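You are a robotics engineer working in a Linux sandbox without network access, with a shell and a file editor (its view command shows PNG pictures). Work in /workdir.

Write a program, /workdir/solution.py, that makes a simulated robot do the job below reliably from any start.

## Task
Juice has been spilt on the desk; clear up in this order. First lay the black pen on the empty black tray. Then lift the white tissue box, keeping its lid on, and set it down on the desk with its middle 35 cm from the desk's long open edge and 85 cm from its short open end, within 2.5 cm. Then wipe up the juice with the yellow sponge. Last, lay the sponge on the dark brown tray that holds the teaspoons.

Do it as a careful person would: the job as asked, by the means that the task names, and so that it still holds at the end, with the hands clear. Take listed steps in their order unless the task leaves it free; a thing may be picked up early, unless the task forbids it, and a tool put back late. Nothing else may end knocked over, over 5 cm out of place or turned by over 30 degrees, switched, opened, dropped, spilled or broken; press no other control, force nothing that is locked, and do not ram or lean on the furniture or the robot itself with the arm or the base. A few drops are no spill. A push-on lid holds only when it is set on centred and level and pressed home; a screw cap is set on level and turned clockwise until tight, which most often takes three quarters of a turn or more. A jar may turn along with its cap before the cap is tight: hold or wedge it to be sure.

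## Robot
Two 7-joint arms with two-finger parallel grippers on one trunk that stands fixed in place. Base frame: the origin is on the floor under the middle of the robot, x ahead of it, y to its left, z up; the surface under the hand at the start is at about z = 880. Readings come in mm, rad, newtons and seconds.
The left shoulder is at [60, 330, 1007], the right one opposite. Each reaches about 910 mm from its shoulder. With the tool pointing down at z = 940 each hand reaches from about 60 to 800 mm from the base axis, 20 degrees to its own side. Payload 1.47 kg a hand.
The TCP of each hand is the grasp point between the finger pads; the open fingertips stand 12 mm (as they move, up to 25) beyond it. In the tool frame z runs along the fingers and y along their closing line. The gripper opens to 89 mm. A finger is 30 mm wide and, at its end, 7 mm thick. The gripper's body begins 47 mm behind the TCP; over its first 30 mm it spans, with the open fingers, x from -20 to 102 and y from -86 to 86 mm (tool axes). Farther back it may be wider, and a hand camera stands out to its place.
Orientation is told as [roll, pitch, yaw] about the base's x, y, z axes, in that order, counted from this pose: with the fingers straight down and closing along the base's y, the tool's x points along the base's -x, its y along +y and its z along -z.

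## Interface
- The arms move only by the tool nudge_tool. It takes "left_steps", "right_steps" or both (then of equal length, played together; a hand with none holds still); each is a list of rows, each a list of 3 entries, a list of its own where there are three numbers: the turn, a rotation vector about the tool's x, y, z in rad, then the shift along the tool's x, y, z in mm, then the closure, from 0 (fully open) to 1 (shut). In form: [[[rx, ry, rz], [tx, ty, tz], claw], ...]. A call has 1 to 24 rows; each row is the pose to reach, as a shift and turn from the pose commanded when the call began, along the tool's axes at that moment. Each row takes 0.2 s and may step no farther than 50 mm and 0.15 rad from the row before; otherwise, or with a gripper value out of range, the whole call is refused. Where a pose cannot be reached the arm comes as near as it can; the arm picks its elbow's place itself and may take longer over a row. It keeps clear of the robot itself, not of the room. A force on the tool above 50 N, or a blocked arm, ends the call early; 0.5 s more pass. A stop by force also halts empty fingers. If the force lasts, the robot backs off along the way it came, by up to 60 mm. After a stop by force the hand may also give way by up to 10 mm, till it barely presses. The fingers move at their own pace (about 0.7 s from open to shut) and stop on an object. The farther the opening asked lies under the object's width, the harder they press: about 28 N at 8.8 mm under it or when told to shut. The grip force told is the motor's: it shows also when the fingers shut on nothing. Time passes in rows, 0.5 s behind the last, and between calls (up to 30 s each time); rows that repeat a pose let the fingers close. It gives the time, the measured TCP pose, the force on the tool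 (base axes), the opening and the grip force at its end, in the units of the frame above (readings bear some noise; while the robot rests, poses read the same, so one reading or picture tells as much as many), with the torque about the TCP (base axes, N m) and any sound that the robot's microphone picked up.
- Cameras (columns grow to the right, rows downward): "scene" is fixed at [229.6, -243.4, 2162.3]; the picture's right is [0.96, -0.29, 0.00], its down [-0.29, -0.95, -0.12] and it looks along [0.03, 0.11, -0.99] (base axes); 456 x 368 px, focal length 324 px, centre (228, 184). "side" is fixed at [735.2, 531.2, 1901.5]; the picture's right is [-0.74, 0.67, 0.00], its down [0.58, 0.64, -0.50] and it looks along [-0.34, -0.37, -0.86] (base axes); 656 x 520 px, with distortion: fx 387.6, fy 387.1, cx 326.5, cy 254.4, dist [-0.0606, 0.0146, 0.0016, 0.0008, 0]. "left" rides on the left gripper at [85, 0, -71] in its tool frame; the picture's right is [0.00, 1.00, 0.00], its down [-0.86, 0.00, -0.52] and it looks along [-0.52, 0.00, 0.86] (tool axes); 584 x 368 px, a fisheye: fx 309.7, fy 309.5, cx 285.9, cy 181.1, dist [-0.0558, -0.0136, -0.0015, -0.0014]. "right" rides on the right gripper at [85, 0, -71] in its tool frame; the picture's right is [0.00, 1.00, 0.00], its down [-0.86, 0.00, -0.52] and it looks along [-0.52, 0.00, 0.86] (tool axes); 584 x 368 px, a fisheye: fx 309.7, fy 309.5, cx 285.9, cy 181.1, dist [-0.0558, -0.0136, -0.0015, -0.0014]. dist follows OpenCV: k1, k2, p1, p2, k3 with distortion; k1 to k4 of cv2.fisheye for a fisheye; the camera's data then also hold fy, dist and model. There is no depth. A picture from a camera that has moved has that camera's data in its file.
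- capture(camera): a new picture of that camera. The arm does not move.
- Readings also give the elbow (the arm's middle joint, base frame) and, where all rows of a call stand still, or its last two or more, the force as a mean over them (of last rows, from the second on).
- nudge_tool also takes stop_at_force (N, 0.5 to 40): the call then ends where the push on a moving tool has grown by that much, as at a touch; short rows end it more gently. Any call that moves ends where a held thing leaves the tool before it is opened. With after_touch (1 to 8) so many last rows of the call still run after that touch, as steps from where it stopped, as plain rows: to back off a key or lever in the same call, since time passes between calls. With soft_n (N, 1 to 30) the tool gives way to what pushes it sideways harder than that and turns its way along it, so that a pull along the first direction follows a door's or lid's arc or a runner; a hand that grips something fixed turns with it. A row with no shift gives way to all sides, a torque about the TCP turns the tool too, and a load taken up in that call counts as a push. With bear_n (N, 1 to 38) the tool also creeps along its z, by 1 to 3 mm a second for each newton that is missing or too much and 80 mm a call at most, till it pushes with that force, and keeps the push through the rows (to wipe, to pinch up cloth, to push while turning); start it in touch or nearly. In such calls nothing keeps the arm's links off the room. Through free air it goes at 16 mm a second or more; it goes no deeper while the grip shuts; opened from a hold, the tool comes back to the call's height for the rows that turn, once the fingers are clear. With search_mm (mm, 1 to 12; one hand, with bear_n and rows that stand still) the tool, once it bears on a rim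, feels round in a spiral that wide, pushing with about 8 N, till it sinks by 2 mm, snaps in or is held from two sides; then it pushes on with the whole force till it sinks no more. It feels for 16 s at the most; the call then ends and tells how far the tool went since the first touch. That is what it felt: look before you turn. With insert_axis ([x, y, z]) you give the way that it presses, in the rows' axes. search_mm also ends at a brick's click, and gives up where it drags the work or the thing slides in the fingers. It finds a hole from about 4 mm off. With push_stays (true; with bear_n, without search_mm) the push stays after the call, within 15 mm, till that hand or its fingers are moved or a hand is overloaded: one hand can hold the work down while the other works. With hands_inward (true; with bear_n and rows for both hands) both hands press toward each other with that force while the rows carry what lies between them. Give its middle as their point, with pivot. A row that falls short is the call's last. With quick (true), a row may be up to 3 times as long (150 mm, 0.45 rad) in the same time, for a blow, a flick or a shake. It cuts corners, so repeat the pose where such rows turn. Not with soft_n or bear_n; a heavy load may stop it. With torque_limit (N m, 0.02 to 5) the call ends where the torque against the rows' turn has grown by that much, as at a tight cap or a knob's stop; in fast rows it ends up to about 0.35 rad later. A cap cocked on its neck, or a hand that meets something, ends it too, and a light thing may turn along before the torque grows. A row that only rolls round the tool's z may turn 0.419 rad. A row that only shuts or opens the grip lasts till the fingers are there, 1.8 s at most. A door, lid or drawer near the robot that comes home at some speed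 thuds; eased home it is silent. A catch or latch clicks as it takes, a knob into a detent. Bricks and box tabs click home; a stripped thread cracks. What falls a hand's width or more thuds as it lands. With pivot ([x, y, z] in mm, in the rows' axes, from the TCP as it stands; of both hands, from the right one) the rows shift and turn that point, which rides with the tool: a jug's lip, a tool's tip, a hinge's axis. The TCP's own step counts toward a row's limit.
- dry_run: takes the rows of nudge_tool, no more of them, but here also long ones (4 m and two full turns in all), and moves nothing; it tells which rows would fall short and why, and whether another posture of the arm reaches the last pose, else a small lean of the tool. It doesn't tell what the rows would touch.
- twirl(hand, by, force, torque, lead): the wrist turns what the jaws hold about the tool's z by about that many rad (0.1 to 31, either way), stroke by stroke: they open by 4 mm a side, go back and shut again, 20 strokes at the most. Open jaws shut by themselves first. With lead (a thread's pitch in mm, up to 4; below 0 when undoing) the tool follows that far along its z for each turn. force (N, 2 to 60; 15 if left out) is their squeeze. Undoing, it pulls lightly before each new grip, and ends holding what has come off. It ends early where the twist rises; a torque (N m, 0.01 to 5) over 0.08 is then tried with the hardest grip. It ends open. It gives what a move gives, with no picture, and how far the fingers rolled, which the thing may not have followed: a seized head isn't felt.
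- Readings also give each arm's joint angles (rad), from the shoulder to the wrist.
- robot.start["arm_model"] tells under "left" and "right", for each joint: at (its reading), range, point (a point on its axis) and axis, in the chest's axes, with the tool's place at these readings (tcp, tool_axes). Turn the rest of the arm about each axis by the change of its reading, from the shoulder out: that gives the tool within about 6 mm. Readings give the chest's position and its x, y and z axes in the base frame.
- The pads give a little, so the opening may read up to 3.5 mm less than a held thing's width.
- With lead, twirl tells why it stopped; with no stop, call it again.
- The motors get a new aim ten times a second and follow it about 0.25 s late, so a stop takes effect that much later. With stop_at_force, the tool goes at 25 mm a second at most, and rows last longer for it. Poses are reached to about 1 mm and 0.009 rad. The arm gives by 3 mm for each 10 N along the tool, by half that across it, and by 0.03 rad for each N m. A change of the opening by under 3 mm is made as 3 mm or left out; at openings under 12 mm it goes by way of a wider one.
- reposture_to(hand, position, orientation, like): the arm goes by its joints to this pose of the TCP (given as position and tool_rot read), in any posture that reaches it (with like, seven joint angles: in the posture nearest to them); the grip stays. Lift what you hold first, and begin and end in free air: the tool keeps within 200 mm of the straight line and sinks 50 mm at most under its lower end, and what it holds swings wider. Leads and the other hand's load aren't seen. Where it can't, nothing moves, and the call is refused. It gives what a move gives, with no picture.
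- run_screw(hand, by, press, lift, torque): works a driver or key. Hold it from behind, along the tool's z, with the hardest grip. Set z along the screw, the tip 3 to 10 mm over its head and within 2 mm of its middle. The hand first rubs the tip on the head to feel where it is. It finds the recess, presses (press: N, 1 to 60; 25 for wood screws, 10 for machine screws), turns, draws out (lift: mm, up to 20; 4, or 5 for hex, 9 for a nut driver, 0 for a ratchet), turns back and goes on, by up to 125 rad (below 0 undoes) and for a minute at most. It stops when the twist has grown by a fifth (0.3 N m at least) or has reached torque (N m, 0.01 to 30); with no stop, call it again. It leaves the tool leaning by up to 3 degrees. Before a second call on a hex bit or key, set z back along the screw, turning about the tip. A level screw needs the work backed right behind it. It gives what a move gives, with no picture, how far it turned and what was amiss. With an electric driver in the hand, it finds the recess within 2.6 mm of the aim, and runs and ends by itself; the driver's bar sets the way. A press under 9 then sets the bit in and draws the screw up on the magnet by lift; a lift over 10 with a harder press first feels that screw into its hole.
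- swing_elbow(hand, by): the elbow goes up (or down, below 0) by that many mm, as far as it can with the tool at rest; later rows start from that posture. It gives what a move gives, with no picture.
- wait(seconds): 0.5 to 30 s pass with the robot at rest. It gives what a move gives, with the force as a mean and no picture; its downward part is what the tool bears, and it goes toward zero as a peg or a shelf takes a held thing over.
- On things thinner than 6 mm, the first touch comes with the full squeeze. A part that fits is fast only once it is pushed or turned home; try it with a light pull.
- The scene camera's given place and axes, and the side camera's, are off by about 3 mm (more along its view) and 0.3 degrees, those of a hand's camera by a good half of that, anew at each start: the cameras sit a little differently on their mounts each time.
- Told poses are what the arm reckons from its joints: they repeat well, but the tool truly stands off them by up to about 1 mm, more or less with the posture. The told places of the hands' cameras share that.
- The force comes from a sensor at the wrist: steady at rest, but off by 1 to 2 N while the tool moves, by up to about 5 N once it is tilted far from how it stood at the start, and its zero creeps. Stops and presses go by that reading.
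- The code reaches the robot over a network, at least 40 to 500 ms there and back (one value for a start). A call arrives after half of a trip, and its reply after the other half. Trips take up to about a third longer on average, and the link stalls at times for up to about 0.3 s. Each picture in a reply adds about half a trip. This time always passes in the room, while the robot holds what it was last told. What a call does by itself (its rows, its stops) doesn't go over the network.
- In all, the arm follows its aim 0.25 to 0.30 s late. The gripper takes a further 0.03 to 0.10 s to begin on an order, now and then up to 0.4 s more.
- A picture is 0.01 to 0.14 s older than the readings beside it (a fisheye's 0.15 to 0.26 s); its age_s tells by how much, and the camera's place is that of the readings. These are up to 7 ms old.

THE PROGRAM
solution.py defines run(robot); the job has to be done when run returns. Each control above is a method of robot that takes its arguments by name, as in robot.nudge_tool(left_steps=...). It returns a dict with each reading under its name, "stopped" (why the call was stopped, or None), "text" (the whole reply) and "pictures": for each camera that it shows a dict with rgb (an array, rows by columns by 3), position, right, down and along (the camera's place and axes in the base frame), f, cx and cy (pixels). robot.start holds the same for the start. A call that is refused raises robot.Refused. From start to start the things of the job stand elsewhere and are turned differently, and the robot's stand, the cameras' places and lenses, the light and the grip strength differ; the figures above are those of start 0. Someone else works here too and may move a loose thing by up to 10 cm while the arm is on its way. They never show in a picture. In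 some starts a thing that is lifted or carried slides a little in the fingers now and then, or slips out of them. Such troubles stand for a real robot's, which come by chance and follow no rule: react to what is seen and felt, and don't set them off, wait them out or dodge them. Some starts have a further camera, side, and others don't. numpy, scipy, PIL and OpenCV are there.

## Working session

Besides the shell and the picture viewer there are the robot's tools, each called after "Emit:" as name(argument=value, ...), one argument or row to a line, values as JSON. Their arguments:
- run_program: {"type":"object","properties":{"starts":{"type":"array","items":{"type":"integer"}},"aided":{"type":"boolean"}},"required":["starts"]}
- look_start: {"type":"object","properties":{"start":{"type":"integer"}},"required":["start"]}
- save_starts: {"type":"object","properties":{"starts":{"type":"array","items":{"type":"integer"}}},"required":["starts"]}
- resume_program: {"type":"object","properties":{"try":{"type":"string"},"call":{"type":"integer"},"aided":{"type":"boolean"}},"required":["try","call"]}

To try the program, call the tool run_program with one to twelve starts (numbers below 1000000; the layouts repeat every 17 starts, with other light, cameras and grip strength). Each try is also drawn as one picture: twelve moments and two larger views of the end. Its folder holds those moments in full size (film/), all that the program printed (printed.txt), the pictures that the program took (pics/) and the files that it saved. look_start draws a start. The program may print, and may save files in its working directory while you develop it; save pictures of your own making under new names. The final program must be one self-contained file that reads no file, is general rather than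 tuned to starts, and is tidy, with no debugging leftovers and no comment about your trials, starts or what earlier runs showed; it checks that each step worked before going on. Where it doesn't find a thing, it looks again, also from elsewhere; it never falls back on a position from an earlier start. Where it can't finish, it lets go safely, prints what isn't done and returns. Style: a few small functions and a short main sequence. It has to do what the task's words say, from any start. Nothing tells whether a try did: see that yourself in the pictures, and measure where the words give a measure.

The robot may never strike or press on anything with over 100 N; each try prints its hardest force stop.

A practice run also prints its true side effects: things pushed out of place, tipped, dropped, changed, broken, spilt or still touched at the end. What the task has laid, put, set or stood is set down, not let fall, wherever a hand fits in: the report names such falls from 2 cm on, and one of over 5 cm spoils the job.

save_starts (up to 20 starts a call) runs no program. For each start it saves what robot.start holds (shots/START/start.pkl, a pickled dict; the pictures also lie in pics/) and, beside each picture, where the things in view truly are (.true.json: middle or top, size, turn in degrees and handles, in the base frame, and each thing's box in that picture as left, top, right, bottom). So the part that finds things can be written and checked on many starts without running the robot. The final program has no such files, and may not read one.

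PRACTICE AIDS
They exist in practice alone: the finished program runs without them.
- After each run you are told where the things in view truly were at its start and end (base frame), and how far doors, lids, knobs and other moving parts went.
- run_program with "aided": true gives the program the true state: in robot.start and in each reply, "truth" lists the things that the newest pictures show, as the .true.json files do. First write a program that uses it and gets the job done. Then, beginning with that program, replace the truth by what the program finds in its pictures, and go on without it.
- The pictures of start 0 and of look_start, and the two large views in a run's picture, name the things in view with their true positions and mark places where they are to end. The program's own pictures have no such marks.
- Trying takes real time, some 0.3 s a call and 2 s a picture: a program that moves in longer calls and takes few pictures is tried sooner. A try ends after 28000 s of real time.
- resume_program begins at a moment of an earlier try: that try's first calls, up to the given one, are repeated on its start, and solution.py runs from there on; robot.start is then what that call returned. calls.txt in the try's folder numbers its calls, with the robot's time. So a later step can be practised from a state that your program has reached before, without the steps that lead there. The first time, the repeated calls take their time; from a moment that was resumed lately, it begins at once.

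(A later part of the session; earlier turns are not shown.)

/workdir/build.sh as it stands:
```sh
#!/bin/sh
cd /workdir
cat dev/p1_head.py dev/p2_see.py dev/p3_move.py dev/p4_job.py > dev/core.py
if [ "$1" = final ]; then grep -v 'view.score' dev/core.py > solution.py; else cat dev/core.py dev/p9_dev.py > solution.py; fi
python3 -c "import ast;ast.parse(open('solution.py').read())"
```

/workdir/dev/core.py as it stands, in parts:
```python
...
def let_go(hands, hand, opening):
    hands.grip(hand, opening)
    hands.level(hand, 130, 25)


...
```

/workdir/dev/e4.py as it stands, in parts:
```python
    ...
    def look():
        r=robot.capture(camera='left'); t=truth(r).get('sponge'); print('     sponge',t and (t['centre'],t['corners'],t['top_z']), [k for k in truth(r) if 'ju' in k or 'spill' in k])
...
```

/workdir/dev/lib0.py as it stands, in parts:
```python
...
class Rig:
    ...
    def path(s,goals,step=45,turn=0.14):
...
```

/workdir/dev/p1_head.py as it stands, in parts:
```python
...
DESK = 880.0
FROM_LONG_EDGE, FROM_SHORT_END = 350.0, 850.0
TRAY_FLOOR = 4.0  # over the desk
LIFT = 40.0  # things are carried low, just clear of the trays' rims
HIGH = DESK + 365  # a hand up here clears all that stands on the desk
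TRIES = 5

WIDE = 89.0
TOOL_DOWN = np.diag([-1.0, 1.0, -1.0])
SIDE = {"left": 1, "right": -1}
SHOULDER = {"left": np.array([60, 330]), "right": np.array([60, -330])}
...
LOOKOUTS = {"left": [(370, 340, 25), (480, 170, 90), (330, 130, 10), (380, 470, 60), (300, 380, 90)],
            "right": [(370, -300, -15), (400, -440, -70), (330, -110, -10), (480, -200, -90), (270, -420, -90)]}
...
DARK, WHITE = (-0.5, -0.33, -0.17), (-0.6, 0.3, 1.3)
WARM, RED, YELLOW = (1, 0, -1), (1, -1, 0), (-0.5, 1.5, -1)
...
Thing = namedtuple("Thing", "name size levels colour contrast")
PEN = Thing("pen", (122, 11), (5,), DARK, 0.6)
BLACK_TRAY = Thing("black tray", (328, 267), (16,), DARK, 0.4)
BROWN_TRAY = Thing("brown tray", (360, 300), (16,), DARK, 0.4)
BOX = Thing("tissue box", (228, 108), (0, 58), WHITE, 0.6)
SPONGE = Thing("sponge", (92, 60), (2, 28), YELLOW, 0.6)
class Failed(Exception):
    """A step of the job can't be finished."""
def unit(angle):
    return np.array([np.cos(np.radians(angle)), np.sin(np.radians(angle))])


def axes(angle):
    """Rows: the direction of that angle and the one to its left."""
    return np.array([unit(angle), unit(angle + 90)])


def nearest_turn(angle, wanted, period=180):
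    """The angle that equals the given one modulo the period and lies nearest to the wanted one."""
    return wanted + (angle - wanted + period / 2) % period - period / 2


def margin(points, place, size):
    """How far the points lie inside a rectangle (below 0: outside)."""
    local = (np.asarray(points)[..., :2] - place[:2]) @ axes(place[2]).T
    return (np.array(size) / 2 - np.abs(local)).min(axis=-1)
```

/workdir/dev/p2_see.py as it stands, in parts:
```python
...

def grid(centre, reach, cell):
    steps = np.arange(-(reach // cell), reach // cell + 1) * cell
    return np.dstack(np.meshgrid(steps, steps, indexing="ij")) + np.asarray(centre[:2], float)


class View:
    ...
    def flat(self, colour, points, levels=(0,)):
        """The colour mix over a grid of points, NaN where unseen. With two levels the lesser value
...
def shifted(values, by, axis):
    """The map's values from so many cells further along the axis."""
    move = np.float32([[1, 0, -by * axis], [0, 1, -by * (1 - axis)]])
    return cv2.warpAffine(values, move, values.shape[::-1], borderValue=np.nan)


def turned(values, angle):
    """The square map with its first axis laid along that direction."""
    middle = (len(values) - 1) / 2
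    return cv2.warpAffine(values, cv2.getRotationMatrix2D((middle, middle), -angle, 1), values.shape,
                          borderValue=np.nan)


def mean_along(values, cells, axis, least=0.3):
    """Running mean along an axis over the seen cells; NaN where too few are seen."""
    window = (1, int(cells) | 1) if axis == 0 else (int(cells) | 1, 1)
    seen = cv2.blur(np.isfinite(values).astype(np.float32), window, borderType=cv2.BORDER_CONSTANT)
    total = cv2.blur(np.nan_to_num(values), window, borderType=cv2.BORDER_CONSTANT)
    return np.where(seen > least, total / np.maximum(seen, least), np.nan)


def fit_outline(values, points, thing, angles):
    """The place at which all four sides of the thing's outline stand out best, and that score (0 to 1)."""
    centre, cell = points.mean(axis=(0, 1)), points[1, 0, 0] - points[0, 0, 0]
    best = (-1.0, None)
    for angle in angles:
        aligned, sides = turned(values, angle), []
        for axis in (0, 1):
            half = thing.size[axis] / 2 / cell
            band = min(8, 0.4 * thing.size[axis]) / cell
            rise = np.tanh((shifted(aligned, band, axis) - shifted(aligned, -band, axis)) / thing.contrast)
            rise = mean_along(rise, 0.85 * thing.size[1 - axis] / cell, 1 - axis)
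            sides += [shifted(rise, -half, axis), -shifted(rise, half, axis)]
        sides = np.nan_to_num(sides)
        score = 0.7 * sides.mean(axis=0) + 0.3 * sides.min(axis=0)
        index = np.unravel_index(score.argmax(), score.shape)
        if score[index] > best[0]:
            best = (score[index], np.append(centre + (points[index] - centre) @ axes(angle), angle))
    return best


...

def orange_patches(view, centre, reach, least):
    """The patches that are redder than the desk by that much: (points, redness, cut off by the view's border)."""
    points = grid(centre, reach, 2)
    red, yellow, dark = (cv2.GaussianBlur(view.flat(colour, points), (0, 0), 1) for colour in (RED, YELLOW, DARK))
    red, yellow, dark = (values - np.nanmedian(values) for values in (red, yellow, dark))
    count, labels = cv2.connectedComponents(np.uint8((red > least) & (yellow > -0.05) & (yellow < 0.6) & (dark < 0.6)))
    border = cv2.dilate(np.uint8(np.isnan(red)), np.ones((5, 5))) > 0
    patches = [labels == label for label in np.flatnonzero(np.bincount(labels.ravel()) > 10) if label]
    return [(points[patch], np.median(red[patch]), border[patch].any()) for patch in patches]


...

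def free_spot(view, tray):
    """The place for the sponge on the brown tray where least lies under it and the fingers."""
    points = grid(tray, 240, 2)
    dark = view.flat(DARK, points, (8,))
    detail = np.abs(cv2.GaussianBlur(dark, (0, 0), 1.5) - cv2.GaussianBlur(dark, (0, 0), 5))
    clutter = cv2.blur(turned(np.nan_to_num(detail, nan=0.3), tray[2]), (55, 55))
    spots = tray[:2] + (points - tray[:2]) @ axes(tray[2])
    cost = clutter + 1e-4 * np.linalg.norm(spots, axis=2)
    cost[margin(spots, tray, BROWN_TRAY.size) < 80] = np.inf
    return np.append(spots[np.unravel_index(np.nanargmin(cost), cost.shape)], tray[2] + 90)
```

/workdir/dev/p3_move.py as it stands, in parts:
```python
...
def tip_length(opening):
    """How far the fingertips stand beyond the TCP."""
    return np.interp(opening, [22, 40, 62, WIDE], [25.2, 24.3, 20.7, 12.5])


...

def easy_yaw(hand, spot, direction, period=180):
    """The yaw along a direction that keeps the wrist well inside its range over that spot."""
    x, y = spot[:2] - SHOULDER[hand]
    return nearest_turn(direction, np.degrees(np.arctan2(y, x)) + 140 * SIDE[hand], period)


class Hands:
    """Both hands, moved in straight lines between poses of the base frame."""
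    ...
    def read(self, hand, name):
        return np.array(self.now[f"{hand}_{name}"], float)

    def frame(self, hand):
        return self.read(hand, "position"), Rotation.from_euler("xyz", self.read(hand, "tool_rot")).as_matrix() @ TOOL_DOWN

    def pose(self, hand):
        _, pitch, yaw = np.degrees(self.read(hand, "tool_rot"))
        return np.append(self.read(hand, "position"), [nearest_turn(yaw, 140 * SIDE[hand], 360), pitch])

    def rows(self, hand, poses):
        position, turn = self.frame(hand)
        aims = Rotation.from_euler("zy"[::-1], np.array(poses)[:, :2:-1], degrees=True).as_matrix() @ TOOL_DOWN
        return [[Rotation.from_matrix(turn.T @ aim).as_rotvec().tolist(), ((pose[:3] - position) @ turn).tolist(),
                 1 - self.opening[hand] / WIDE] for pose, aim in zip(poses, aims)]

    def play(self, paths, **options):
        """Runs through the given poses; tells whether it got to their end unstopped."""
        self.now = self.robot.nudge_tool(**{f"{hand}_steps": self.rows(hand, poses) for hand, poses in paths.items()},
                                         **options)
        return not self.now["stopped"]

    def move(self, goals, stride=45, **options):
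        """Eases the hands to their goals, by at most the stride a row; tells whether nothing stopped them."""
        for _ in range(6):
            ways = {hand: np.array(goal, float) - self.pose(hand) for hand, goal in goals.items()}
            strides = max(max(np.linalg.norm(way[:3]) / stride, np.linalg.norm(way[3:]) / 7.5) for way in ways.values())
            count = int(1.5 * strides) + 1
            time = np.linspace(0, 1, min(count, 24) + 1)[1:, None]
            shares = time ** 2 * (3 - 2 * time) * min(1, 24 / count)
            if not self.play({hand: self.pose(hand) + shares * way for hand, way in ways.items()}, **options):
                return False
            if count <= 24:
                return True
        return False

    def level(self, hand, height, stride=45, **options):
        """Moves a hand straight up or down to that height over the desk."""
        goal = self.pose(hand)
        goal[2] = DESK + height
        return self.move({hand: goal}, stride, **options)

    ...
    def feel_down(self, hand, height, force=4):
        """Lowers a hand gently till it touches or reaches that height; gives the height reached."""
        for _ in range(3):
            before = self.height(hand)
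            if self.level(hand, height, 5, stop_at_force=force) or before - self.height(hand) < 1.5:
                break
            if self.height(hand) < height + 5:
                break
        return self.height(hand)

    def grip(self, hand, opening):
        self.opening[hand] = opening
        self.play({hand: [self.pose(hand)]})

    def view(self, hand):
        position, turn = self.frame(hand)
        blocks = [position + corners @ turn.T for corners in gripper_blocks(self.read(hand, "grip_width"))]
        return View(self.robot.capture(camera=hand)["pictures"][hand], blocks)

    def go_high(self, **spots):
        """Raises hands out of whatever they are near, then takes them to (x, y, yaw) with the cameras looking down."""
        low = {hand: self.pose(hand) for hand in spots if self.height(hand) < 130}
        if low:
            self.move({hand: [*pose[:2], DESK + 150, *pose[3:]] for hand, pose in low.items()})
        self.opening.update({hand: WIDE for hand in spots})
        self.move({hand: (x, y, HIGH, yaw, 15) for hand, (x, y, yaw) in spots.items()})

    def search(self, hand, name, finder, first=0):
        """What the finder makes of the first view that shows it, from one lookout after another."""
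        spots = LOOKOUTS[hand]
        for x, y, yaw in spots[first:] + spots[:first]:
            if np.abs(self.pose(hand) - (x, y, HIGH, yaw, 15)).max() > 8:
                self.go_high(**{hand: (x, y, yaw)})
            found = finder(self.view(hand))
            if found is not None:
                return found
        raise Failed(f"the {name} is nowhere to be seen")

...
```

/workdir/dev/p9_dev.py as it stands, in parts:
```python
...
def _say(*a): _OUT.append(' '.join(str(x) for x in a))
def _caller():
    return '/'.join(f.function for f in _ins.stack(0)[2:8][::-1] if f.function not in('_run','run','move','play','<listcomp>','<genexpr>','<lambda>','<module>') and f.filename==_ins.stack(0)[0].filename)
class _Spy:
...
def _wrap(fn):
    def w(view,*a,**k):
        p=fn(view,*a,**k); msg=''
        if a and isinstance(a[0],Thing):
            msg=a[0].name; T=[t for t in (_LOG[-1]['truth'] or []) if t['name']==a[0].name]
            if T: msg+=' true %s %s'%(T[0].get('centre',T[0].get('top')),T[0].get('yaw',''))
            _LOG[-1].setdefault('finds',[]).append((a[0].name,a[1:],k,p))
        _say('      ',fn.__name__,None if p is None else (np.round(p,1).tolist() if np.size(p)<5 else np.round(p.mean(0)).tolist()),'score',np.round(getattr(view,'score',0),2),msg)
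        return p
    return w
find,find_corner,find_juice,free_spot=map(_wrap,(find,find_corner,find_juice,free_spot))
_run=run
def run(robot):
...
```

```bash
cd /workdir && cp -r dev dev_v1 && python3 - <<'E'
s=open('dev/p1_head.py').read()
s=s.replace('''def axes(angle):''','''def heading(way):
    return np.degrees(np.arctan2(way[1], way[0]))


def axes(angle):''')
s=s.replace('''def margin(points''','''def same_place(one, other):
    return np.linalg.norm(one[:2] - other[:2]) < 12 and abs(nearest_turn(one[2] - other[2], 0)) < 10


def margin(points''')
s=s.replace('''TRIES = 5
''','''SPONGE_GRIP, BOX_GRIP = 33.0, 27.0  # the TCP's height over the desk as it takes them
TRIES = 6
''')
s=s.replace('''PEN = Thing("pen", (122, 11), (5,), DARK, 0.6)''','''PEN = Thing("pen", (122, 11), (5,), DARK, 0.6)''')
open('dev/p1_head.py','w').write(s)

s=open('dev/p2_see.py').read()
s=s.replace('''def grid(centre, reach, cell):
    steps = np.arange(-(reach // cell), reach // cell + 1) * cell
    return np.dstack(np.meshgrid(steps, steps, indexing="ij")) + np.asarray(centre[:2], float)
''','''def grid(centre, reach, cell, angle=0):
    steps = np.arange(-(reach // cell), reach // cell + 1) * cell
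    return centre[:2] + np.dstack(np.meshgrid(steps, steps, indexing="ij")) @ axes(angle)
''')
s=s.replace('''def mean_along(''','''def rise(values, cells, axis, contrast):
    """How clearly the values step up along an axis, from -1 to 1."""
    return np.tanh((shifted(values, cells, axis) - shifted(values, -cells, axis)) / contrast)


def mean_along(''')
a=s.index('def fit_outline'); b=s.index('def orange_patches')
s=s[:a]+'''def best_place(values, points, angles, rate):
    """The score and the place at which the rating is highest, with the map turned to each of the angles."""
    centre, best = points.mean(axis=(0, 1)), (-np.inf, None)
    for angle in angles:
        scores = np.nan_to_num(rate(turned(values, angle)))
        index = np.unravel_index(scores.argmax(), scores.shape)
        if scores[index] > best[0]:
            best = (scores[index], np.append(centre + (points[index] - centre) @ axes(angle), angle))
    return best


def rate_outline(values, thing, cell):
    """How well all four sides of the thing's outline stand out around each cell, up to 1."""
    sides = []
    for axis in (0, 1):
        across, along = thing.size[axis], thing.size[1 - axis]
        edges = rise(values, min(8, 0.4 * across) / cell, axis, thing.contrast)
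        edges = mean_along(edges, 0.85 * along / cell, 1 - axis)
        sides += [shifted(edges, -across / 2 / cell, axis), -shifted(edges, across / 2 / cell, axis)]
    sides = np.nan_to_num(sides)
    return 0.7 * sides.mean(axis=0) + 0.3 * sides.min(axis=0)


def find(view, thing, near=None, skip=()):
    """The thing's place, or None if the view doesn't show it. Rectangles in skip are left out."""
    place, reach = (view.centre, 600) if near is None else (near, 150 + thing.size[0] / 2)
    angles = np.arange(0, 180, 3)
    for cell in (3 if thing is PEN else 4, 1.5):
        points = grid(place, reach, cell)
        values = view.flat(thing.colour, points, thing.levels)
        for rectangle in skip:
            values[margin(points, *rectangle) > 0] = np.nan
        score, place = best_place(values, points, angles, lambda aligned: rate_outline(aligned, thing, cell))
        reach, angles = 30 + 0.6 * thing.size[0], place[2] + np.arange(-3, 4)
    view.score = score
    return place if score > 0.55 else None


def find_pen_on_tray(view, tray):
    """The black pen shows on the black tray only by its two silver ends. Gives its place, or None."""
    def rate_ends(bright):
        beside = np.maximum(shifted(bright, 4, 1), shifted(bright, -4, 1))
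        ends = {end: np.nan_to_num(bright - np.maximum(beside, shifted(bright, 6 * end, 0))) for end in (-1, 1)}
        return np.min([shifted(cv2.dilate(spots, np.ones((3, 1))), 33 * end, 0) for end, spots in ends.items()], axis=0)

    points = grid(tray, 320, 2)
    bright = -cv2.GaussianBlur(view.flat(DARK, points, (9,)), (5, 5), 1)
    bright[margin(points, tray, BLACK_TRAY.size) < -130] = np.nan
    score, place = best_place(bright, points, np.arange(0, 180, 2), rate_ends)
    view.score = score
    return place if score > 0.27 and margin(place, tray, BLACK_TRAY.size) > -70 else None


def find_edge(view, angles=np.arange(-20, 20.1, 0.5)):
    """A point on the desk's long edge with the direction that leads from it into the desk, or None.
    The desk is warmer in colour than the floor and the robot's stand."""
    def rate_rows(warm):
        scores = np.zeros_like(warm)
        scores[:, len(warm) // 2] = 2 * np.nansum(rise(warm, 3, 0, 0.2), axis=1)
        return scores

    points = grid(view.centre, 650, 2)
    length, edge = best_place(view.flat(WARM, points), points, angles, rate_rows)
    view.score = length
    return edge if length > 200 else None


def find_corner(view):
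    """Where the desk's long edge meets its open end, with the direction into the desk, or None."""
    edge = find_edge(view)
    if edge is None:
        return None
    points = grid(edge, 650, 2, edge[2])[325:425]
    warm = view.flat(WARM, points)[5:]
    drop = np.nan_to_num(-rise(warm, 3, 1, 0.2))
    lasting = sum(np.nan_to_num(np.tanh((shifted(warm, -3, 1) - shifted(warm, far, 1)) / 0.2)) for far in (20, 40))
    ends = np.minimum(drop, lasting)[:20].mean(axis=0) + drop.mean(axis=0)
    view.score = ends.max()
    return np.append(points[0, ends.argmax()], edge[2]) if ends.max() > 0.7 else None


'''+s[b:]
s=s.replace('''    count, labels = cv2.connectedComponents(np.uint8((red > least) & (yellow > -0.05) & (yellow < 0.6) & (dark < 0.6)))
''','''    _, labels = cv2.connectedComponents(np.uint8((red > least) & (yellow > -0.05) & (yellow < 0.6) & (dark < 0.6)))
''')
a=s.index('def free_spot')
s=s[:a]+'''def find_brown_tray(view):
    """The brown tray's place and the place on it where least lies in the sponge's way, or None."""
    tray = find(view, BROWN_TRAY)
    if tray is None:
        return None
    points = grid(tray, 200, 2, tray[2])
    dark = view.flat(DARK, points, (8,))
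    detail = np.abs(cv2.GaussianBlur(dark, (0, 0), 1.5) - cv2.GaussianBlur(dark, (0, 0), 5))
    cost = cv2.blur(np.nan_to_num(detail, nan=0.3), (55, 55)) + 1e-4 * np.linalg.norm(points, axis=2)
    cost[margin(points, tray, BROWN_TRAY.size) < 80] = np.inf
    return tray, np.append(points[np.unravel_index(cost.argmin(), cost.shape)], tray[2] + 90)


'''
open('dev/p2_see.py','w').write(s)

s=open('dev/p3_move.py').read()
s=s.replace('''    x, y = spot[:2] - SHOULDER[hand]
    return nearest_turn(direction, np.degrees(np.arctan2(y, x)) + 140 * SIDE[hand], period)
''','''    return nearest_turn(place[2], heading(place[:2] - SHOULDER[hand]) + 140 * SIDE[hand])
''').replace('''def easy_yaw(hand, spot, direction, period=180):
    """The yaw along a direction that keeps the wrist well inside its range over that spot."""''','''def easy_yaw(hand, place):
    """Of the two yaws that lie along a thing, the one that keeps the wrist well inside its range."""''')
s=s.replace('''        return self.read(hand, "position"), Rotation.from_euler("xyz", self.read(hand, "tool_rot")).as_matrix() @ TOOL_DOWN
''','''        turn = Rotation.from_euler("xyz", self.read(hand, "tool_rot")).as_matrix() @ TOOL_DOWN
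        return self.read(hand, "position"), turn
''')
s=s.replace('''Rotation.from_euler("zy"[::-1], np.array(poses)[:, :2:-1], degrees=True)''','''Rotation.from_euler("yz", np.array(poses)[:, [4, 3]], degrees=True)''')
s=s.replace('''        self.now = self.robot.nudge_tool(**{f"{hand}_steps": self.rows(hand, poses) for hand, poses in paths.items()},
                                         **options)
''','''        steps = {f"{hand}_steps": self.rows(hand, poses) for hand, poses in paths.items()}
        self.now = self.robot.nudge_tool(**steps, **options)
''')
s=s.replace('''            strides = max(max(np.linalg.norm(way[:3]) / stride, np.linalg.norm(way[3:]) / 7.5) for way in ways.values())
            count = int(1.5 * strides) + 1
''','''            lengths = [(np.linalg.norm(way[:3]) / stride, np.linalg.norm(way[3:]) / 7.5) for way in ways.values()]
            count = int(1.5 * np.max(lengths)) + 1
''')
s=s.replace('''            if self.level(hand, height, 5, stop_at_force=force) or before - self.height(hand) < 1.5:
                break
            if self.height(hand) < height + 5:
                break
''','''            self.level(hand, height, 5, stop_at_force=force)
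            if not height + 5 < self.height(hand) < before - 1.5:
                break
''')
s=s.replace('''    def view(self, hand):''','''    def let_go(self, hand, opening):
        self.grip(hand, opening)
        self.level(hand, 150, 25)

    def view(self, hand):''')
s=s.replace('''        """Raises hands out of whatever they are near, then takes them to (x, y, yaw) with the cameras looking down."""''','''        """Raises hands clear of what they are near, then takes them to (x, y, yaw), the cameras looking down."""''')
a=s.index('    def search(')
s=s[:a]+'''    def search(self, hand, name, finder, first=None):
        """What the finder makes of the first view that shows it, from one lookout after another."""
        for x, y, yaw in ([first] if first else []) + LOOKOUTS[hand]:
            if np.abs(self.pose(hand) - (x, y, HIGH, yaw, 15)).max() > 8:
                self.go_high(**{hand: (x, y, yaw)})
            found = finder(self.view(hand))
            if found is not None:
                return found
        raise Failed(f"the {name} is nowhere to be seen")

    def locate(self, hand, thing, first=None):
        return self.search(hand, thing.name, lambda view: find(view, thing), first)


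'''
open('dev/p3_move.py','w').write(s)
E
cat > dev/p4_job.py <<'E'
# ---------------------------------------------------------------- the job

def measure_desk(hands):
    """The desk's corner, seen from right above it, with its direction taken over a good length of its edge."""
    corner = hands.search("left", "desk's corner", find_corner)
    corner = hands.search("left", "desk's corner", find_corner, (*(corner[:2] + (110, -70) @ axes(corner[2])), 25))
    edge = find_edge(hands.view("right"), corner[2] + np.arange(-1.5, 1.6, 0.25))
    if edge is not None and abs(heading(corner - edge) - 90 - corner[2]) < 1.2:
        corner[2] = heading(corner - edge) - 90
    return corner


def close_in(hands, place, poses, look, heights):
    """Comes down over a thing in stages, following it with the cameras. Gives its place, or None if it is lost."""
    for height in heights:
        for _ in range(3):
            hands.move(poses(place, height))
            before, place = place, look(place)
            if place is None:
                return None
            if same_place(place, before):
                break
    hands.move(poses(place, heights[-1]))
    return place


def close_in_on(hands, hand, thing, place, skip=()):
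    return close_in(hands, place, lambda spot, height: {hand: (*spot[:2], DESK + height, easy_yaw(hand, spot), 0)},
                    lambda spot: find(hands.view(hand), thing, spot, skip), (160, 90))


def holds_pen(hands):
    return 5 < hands.read("right", "grip_width") < 17


def pick_pen(hands, pen, tray, skip):
    """One try at gripping the pen, which may also lie across the tray's rim."""
    hands.opening["right"] = 40
    if margin(pen, tray, BLACK_TRAY.size) > -5 or close_in_on(hands, "right", PEN, pen, skip) is None:
        hands.move({"right": (*pen[:2], DESK + 90, easy_yaw("right", pen), 0)})
    touch = hands.feel_down("right", tip_length(40) - 3)
    hands.level("right", touch + 2)
    if touch < tip_length(40) + 20:
        hands.grip("right", 0)
    return holds_pen(hands)


def lay_pen(hands, tray):
    """Takes the gripped pen to the middle of the tray; tells whether it stayed in the fingers all the way."""
    rest = tip_length(0) + TRAY_FLOOR
    hands.level("right", rest + LIFT, 12)
    if holds_pen(hands):
        hands.move({"right": (*tray[:2], *hands.pose("right")[2:])}, 25)
    if holds_pen(hands):
        hands.level("right", hands.feel_down("right", rest - 3) + 2)
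    return holds_pen(hands)


def pen_ends(pen):
    return pen[:2] + np.outer([-70, 70], unit(pen[2]))


def put_pen_on_tray(hands, desk):
    def find_pen(view):
        on_desk = find(view, PEN, skip=skip)
        return find_pen_on_tray(view, tray) if on_desk is None and lifted else on_desk

    floor = (np.append(desk[:2] - 510 * unit(desk[2]), desk[2]), (1000, 5000))
    tray, lifted = hands.locate("right", BLACK_TRAY), False
    for _ in range(TRIES):
        skip = [floor, (tray, np.add(BLACK_TRAY.size, 8))]
        pen = hands.search("right", PEN.name, find_pen)
        if margin(pen_ends(pen), tray, BLACK_TRAY.size).min() > 5:
            return
        gripped = pick_pen(hands, pen, tray, skip)
        lifted = lifted or gripped
        laid = gripped and lay_pen(hands, tray)
        pen = hands.pose("right")[[0, 1, 3]]
        hands.let_go("right", 35)
        tray = hands.locate("right", BLACK_TRAY)
        if laid and margin(pen_ends(pen), tray, BLACK_TRAY.size).min() > 30:
            return
    raise Failed("the pen couldn't be brought to the tray")


def box_poses(box, height, gap=20):
    """Poses on either side of the box: the open fingers slant toward it, their tips that far from its walls."""
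    across = nearest_turn(box[2] + 90, 90)
    reach = (BOX_SPAN / 2 + gap) * unit(across)
    return {hand: (*(box[:2] + side * reach), DESK + height, across - 90 + 90 * side, 45)
            for hand, side in SIDE.items()}


def see_box(hands, near):
    """The mean of the places at which the two hands' cameras see the box, or None."""
    seen = [place for place in (find(hands.view(hand), BOX, near) for hand in SIDE) if place is not None]
    return np.mean([(x, y, nearest_turn(angle, seen[0][2])) for x, y, angle in seen], axis=0) if seen else None


def between_hands(hands):
    """The place of a box that lies between the hands."""
    left, right = (hands.read(hand, "position")[:2] for hand in SIDE)
    return np.append((left + right) / 2, heading(left - right) - 90)


def load(hands):
    return -sum(hands.read(hand, "contact_force")[2] for hand in SIDE)


def press_box(hands, shift=None, stride=14):
    """Presses the box between the hands while they shift that far; tells whether it is still clamped."""
    def span():
        return hands.read("left", "position") - hands.read("right", "position")

    press = dict(bear_n=22, hands_inward=True, pivot=(span() / 2 @ hands.frame("right")[1]).tolist())
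    if shift is None:
        hands.play({hand: [hands.pose(hand)] * 8 for hand in SIDE}, **press)
    else:
        hands.move({hand: hands.pose(hand) + (*shift, 0, 0) for hand in SIDE}, stride, **press)
    squeeze = np.linalg.norm(hands.read("left", "contact_force") - hands.read("right", "contact_force")) / 2
    return squeeze > 10 and abs(np.linalg.norm(span()) - BOX_SPAN) < 7


def carry_box(hands, box, goal):
    """Lifts the box that stands between the fingers, takes it on while its weight is felt, and sets it down."""
    empty = load(hands)
    hands.move(box_poses(box, BOX_GRIP, 1), 6)
    clamped = press_box(hands)
    goal = goal + between_hands(hands)[:2] - box[:2]
    clamped = clamped and press_box(hands, (0, 0, LIFT), 7)
    for legs in range(int(np.linalg.norm(goal - box[:2]) / 80) + 1, 0, -1):
        if clamped and load(hands) > empty + 1:
            clamped = press_box(hands, (*(goal - between_hands(hands)[:2]) / legs, 0))
    if clamped:
        press_box(hands, (0, 0, BOX_GRIP - 1 - np.mean([hands.height(hand) for hand in SIDE])), 6)


def shift_box(hands, box, goal):
    """One try at taking the box to the goal. Ends with the hands above it, and gives the place between them."""
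    box = close_in(hands, box, box_poses, lambda near: see_box(hands, near), (150, 95))
    if box is not None and hands.move(box_poses(box, BOX_GRIP), 6, stop_at_force=7):
        seen = see_box(hands, box)
        if seen is None or same_place(seen, box):
            carry_box(hands, box, goal)
    box, height = between_hands(hands), hands.height("left")
    for gap in (12, 20):
        hands.move(box_poses(box, height, gap), 6)
    hands.move(box_poses(box, 150, 30), 30)
    return box


def move_box(hands, desk):
    goal = desk[:2] + (FROM_LONG_EDGE, -FROM_SHORT_END) @ axes(desk[2])
    box = hands.locate("right", BOX, LOOKOUTS["right"][2])
    for _ in range(TRIES):
        box = see_box(hands, shift_box(hands, box, goal))
        if box is None:
            hands.go_high(left=LOOKOUTS["left"][0], right=LOOKOUTS["right"][2])
            box = hands.locate("right", BOX, LOOKOUTS["right"][2])
        if np.linalg.norm(box[:2] - goal) < 11:
            return
    raise Failed("the box couldn't be set down at its place")


def holds_sponge(hands):
    return hands.read("left", "grip_force") > 2.5 and hands.read("left", "grip_width") > 30


def pick_sponge(hands):
    """Takes up the sponge, unless the left hand holds it already."""
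    for _ in range(TRIES):
        if holds_sponge(hands):
            return
        if hands.height("left") < 130:
            hands.let_go("left", 80)
        sponge = hands.locate("left", SPONGE)
        hands.opening["left"] = 80
        sponge = close_in_on(hands, "left", SPONGE, sponge)
        if sponge is not None and hands.feel_down("left", SPONGE_GRIP) < SPONGE_GRIP + 6:
            seen = find(hands.view("left"), SPONGE, sponge)
            if seen is None or same_place(seen, sponge):
                hands.grip("left", 42)
                hands.level("left", SPONGE_GRIP + LIFT, 12)
    if not holds_sponge(hands):
        raise Failed("the sponge couldn't be picked up")


def carry_sponge(hands, x, y, yaw=90, stride=25, **options):
    """Moves the sponge at its present height, if it is still held."""
    if holds_sponge(hands):
        hands.move({"left": (x, y, hands.pose("left")[2], yaw, 0)}, stride, **options)


def wipe_over(hands, points):
    """Presses the sponge on the desk and takes it to and fro over the points, in overlapping lanes."""
    (near, right), (far, left) = points.min(axis=0), points.max(axis=0)
    lanes = np.linspace(right + 10, left - 10, int((left - right) / 40) + 1)
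    first, *stops = [(x, y) for y in lanes for x in (near - 12, far + 12, near - 12)]
    carry_sponge(hands, *first)
    if holds_sponge(hands):
        hands.feel_down("left", SPONGE_GRIP, 3)
        for stop in stops:
            carry_sponge(hands, *stop, stride=14, bear_n=5)
        hands.level("left", SPONGE_GRIP + LIFT, 12)


def wipe_juice(hands):
    """The left hand wipes and then stands aside, while the right hand's camera looks for what is left."""
    wet = hands.search("left", "juice", find_juice)
    x, y = (wet.min(axis=0) + wet.max(axis=0)) / 2
    area, size = np.array([x, y, 0]), np.ptp(wet, axis=0) + 70
    hands.go_high(right=(x, y - 330, -10))
    for _ in range(TRIES):
        pick_sponge(hands)
        wipe_over(hands, wet)
        carry_sponge(hands, x, y + size[1] / 2 + 75)
        if holds_sponge(hands):
            patches = [points for points, _, _ in orange_patches(hands.view("right"), area, 150, 0.07)
                       if margin(points.mean(axis=0), area, size) > 0]
            if not patches:
                return
            wet = np.vstack(patches)
    raise Failed("some juice is left")


def put_sponge_on_tray(hands, spot):
    for _ in range(TRIES):
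        pick_sponge(hands)
        carry_sponge(hands, *spot[:2], nearest_turn(spot[2], 100))
        if holds_sponge(hands):
            hands.feel_down("left", SPONGE_GRIP + TRAY_FLOOR - 1)
        hands.let_go("left", 78)
        tray, _ = hands.search("left", BROWN_TRAY.name, find_brown_tray, LOOKOUTS["left"][1])
        if margin(hands.locate("left", SPONGE, LOOKOUTS["left"][1]), tray, BROWN_TRAY.size) > 55:
            return
    raise Failed("the sponge couldn't be brought to the tray")


def stand_clear(hands):
    """Sets down whatever a hand still holds, and raises both hands."""
    for hand, holds in (("left", holds_sponge), ("right", holds_pen)):
        if holds(hands):
            hands.feel_down(hand, tip_length(0))
            hands.let_go(hand, hands.opening[hand] + 35)
    hands.go_high(left=LOOKOUTS["left"][0], right=LOOKOUTS["right"][0])


def run(robot):
    hands = Hands(robot)
    to_do = ["pen onto the black tray", "tissue box to its place", "wiping up the juice", "sponge onto the brown tray"]
    try:
        stand_clear(hands)
        desk = measure_desk(hands)
        put_pen_on_tray(hands, desk)
        to_do.pop(0)
        move_box(hands, desk)
        to_do.pop(0)
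        stand_clear(hands)
        _, spot = hands.search("left", BROWN_TRAY.name, find_brown_tray, LOOKOUTS["left"][1])
        wipe_juice(hands)
        to_do.pop(0)
        put_sponge_on_tray(hands, spot)
    except (Failed, robot.Refused) as trouble:
        print(f"Stopped: {trouble}. Not done: {', '.join(to_do)}.")
    stand_clear(hands)
E
python3 - <<'E'
s=open('/workdir/dev/p1_head.py').read()
s=s.replace('''TRIES = 6
''','''BOX_SPAN = 146.0  # between the TCPs when the fingertips touch the box's long walls
TRIES = 6
''')
open('/workdir/dev/p1_head.py','w').write(s)
s=open('/workdir/dev/p9_dev.py').read()
s=s.replace('find,find_corner,find_juice,free_spot=map(_wrap,(find,find_corner,find_juice,free_spot))','find,find_corner,find_edge,find_juice,find_pen_on_tray,find_brown_tray=map(_wrap,(find,find_corner,find_edge,find_juice,find_pen_on_tray,find_brown_tray))')
s=s.replace("None if p is None else (np.round(p,1).tolist() if np.size(p)<5","None if p is None else (np.round(p,1).tolist() if np.size(p)<7")
s=s.replace("'<lambda>','<module>')","'<lambda>','<module>','close_in','search','locate','w','level')")
s=s.replace("_run=run","_md=measure_desk\ndef measure_desk(h):\n    d=_md(h); _say('       desk',d.round(2).tolist(),'goal',(d[:2]+(350,-850)@axes(d[2])).round(1).tolist()); return d\n_run=run")
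open('/workdir/dev/p9_dev.py','w').write(s)
E
./build.sh && cat > dev/c8.py <<'E'
import sys,pickle,cv2,numpy as np,time
sys.path.insert(0,'dev'); from core import *; from c2 import mk
for r in sys.argv[1:]:
    log=pickle.load(open(f'runs/{r}/log.pkl','rb'))
    T=[t for l in log for t in (l['truth'] or []) if t['name']=='desk top'][0]
    c=np.array(T['top'][:2])+[-361,798]
    v=mk(log[0]); k=find_corner(v); w=mk(log[1]); e=find_edge(w,k[2]+np.arange(-1.5,1.6,.25))
    L=[x for x in log if 'put_pen_on_tray/locate' in x['who'] and x['finds'][0][0]=='black tray']
    u=mk(L[-1]); tr=L[-1]['finds'][0][3]; p=find_pen_on_tray(u,tr); u0=mk(L[0]); p0=find_pen_on_tray(u0,tr)
    B=[x for x in log if x.get('finds') and x['finds'][0][0]=='brown tray'][0]
    print(r,(k[:2]-c).round(1),k[2],round(v.score,2),'edge',(e[:2]-c).round(1),e[2],round(w.score),'pen',None if p is None else (p-tr).round(),round(u.score,2),p0,round(u0.score,2),find_brown_tray(mk(B))[1].round())
E
python3 dev/c8.py 008_start0 009_start{1,2,3,4,5,6,7,8}
```

```text
008_start0 [ 1.4 -1.4] 0.0 1.3 edge [ 3.0000e-01 -1.0157e+03] -1.25 344 pen [ -2.  -0. -77.] 0.76 None 0.17 [574. 181.  90.]
009_start1 [ 6.5 -5.6] -0.5 1.29 edge [-3.0000e-01 -1.0198e+03] 0.0 707 pen [ 47. 106.  40.] 0.3 None 0.11 [625. 184.  90.]
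009_start2 [ 6.5 -9.9] -0.5 1.28 edge [-9.0000e-01 -1.0647e+03] -1.25 303 pen [-4.  4. 49.] 0.42 None 0.18 [576. 222.  91.]
009_start3 [ 2.7 -4.2] 0.0 1.33 edge [    2.2 -1015.3] -1.25 368 pen [ 4.  1. 63.] 0.47 None 0.16 [572. 184.  90.]
009_start4 [ 6.2 -4.4] 0.0 1.35 edge [   -1.5 -1016.4] -1.0 308 pen [  2.  -7. 158.] 0.31 None 0.26 [572. 182.  90.]
009_start5 [  5.2 -12. ] 0.0 1.34 edge [    3.6 -1015.3] -1.25 327 pen None 0.11 None 0.12 [574. 195.  90.]
009_start6 [ 4.6 -3.2] 0.0 1.28 edge [   1.2 -969.4] -0.25 729 pen [-79. -98.  41.] 0.27 None 0.15 [623. 139.  90.]
009_start7 [ 1.1 -4.2] 0.0 1.25 edge [    1.6 -1114.4] -1.5 291 pen [ 3. -6. 68.] 0.75 None 0.11 [573. 269.  90.]
009_start8 [ 4.9 -8.2] 0.0 1.32 edge [  247.9 -1019.2] 1.5 295 pen [-0.  3. 48.] 0.73 None 0.09 [572. 186.  90.]
```

```bash
cd /workdir && python3 - <<'E'
s=open('dev/p4_job.py').read()
a=s.index('def measure_desk'); b=s.index('def close_in(')
s=s[:a]+'''def measure_desk(hands):
    """The desk's corner, seen from right above it, with its direction taken over a good length of its edge."""
    corner = hands.search("left", "desk's corner", find_corner)
    left, right = ((110, -70), (110, -FROM_SHORT_END)) @ axes(corner[2]) + corner[:2]
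    hands.go_high(left=(*left, 25), right=(*right, -10))
    corner = hands.search("left", "desk's corner", find_corner, (*left, 25))
    edge = find_edge(hands.view("right"), corner[2] + np.arange(-1.5, 1.6, 0.25))
    if edge is not None and abs(heading(corner - edge) - 90 - corner[2]) < 1.5:
        corner[2] = heading(corner - edge) - 90
    return corner


'''+s[b:]
s=s.replace('''        pen = hands.search("right", PEN.name, find_pen)
''','''        pen = hands.search("right", PEN.name, find_pen, (*tray[:2] + (30, 0), -15) if lifted else None)
''')
open('dev/p4_job.py','w').write(s)
E
./build.sh; cat > tr.sh <<'E'
#!/bin/sh
# tr.sh run [from [to]]
grep -v capture /workdir/runs/$1/trace.txt | sed 's/put_pen_on_tray/ppt/; s/move_box.shift_box/sb/;s/wipe_juice/wj/;s/put_sponge_on_tray/pst/' | cut -c1-${W:-190} | sed -n "${2:-1},${3:-999}p"
E
chmod +x tr.sh
```

```text
(no output)
```

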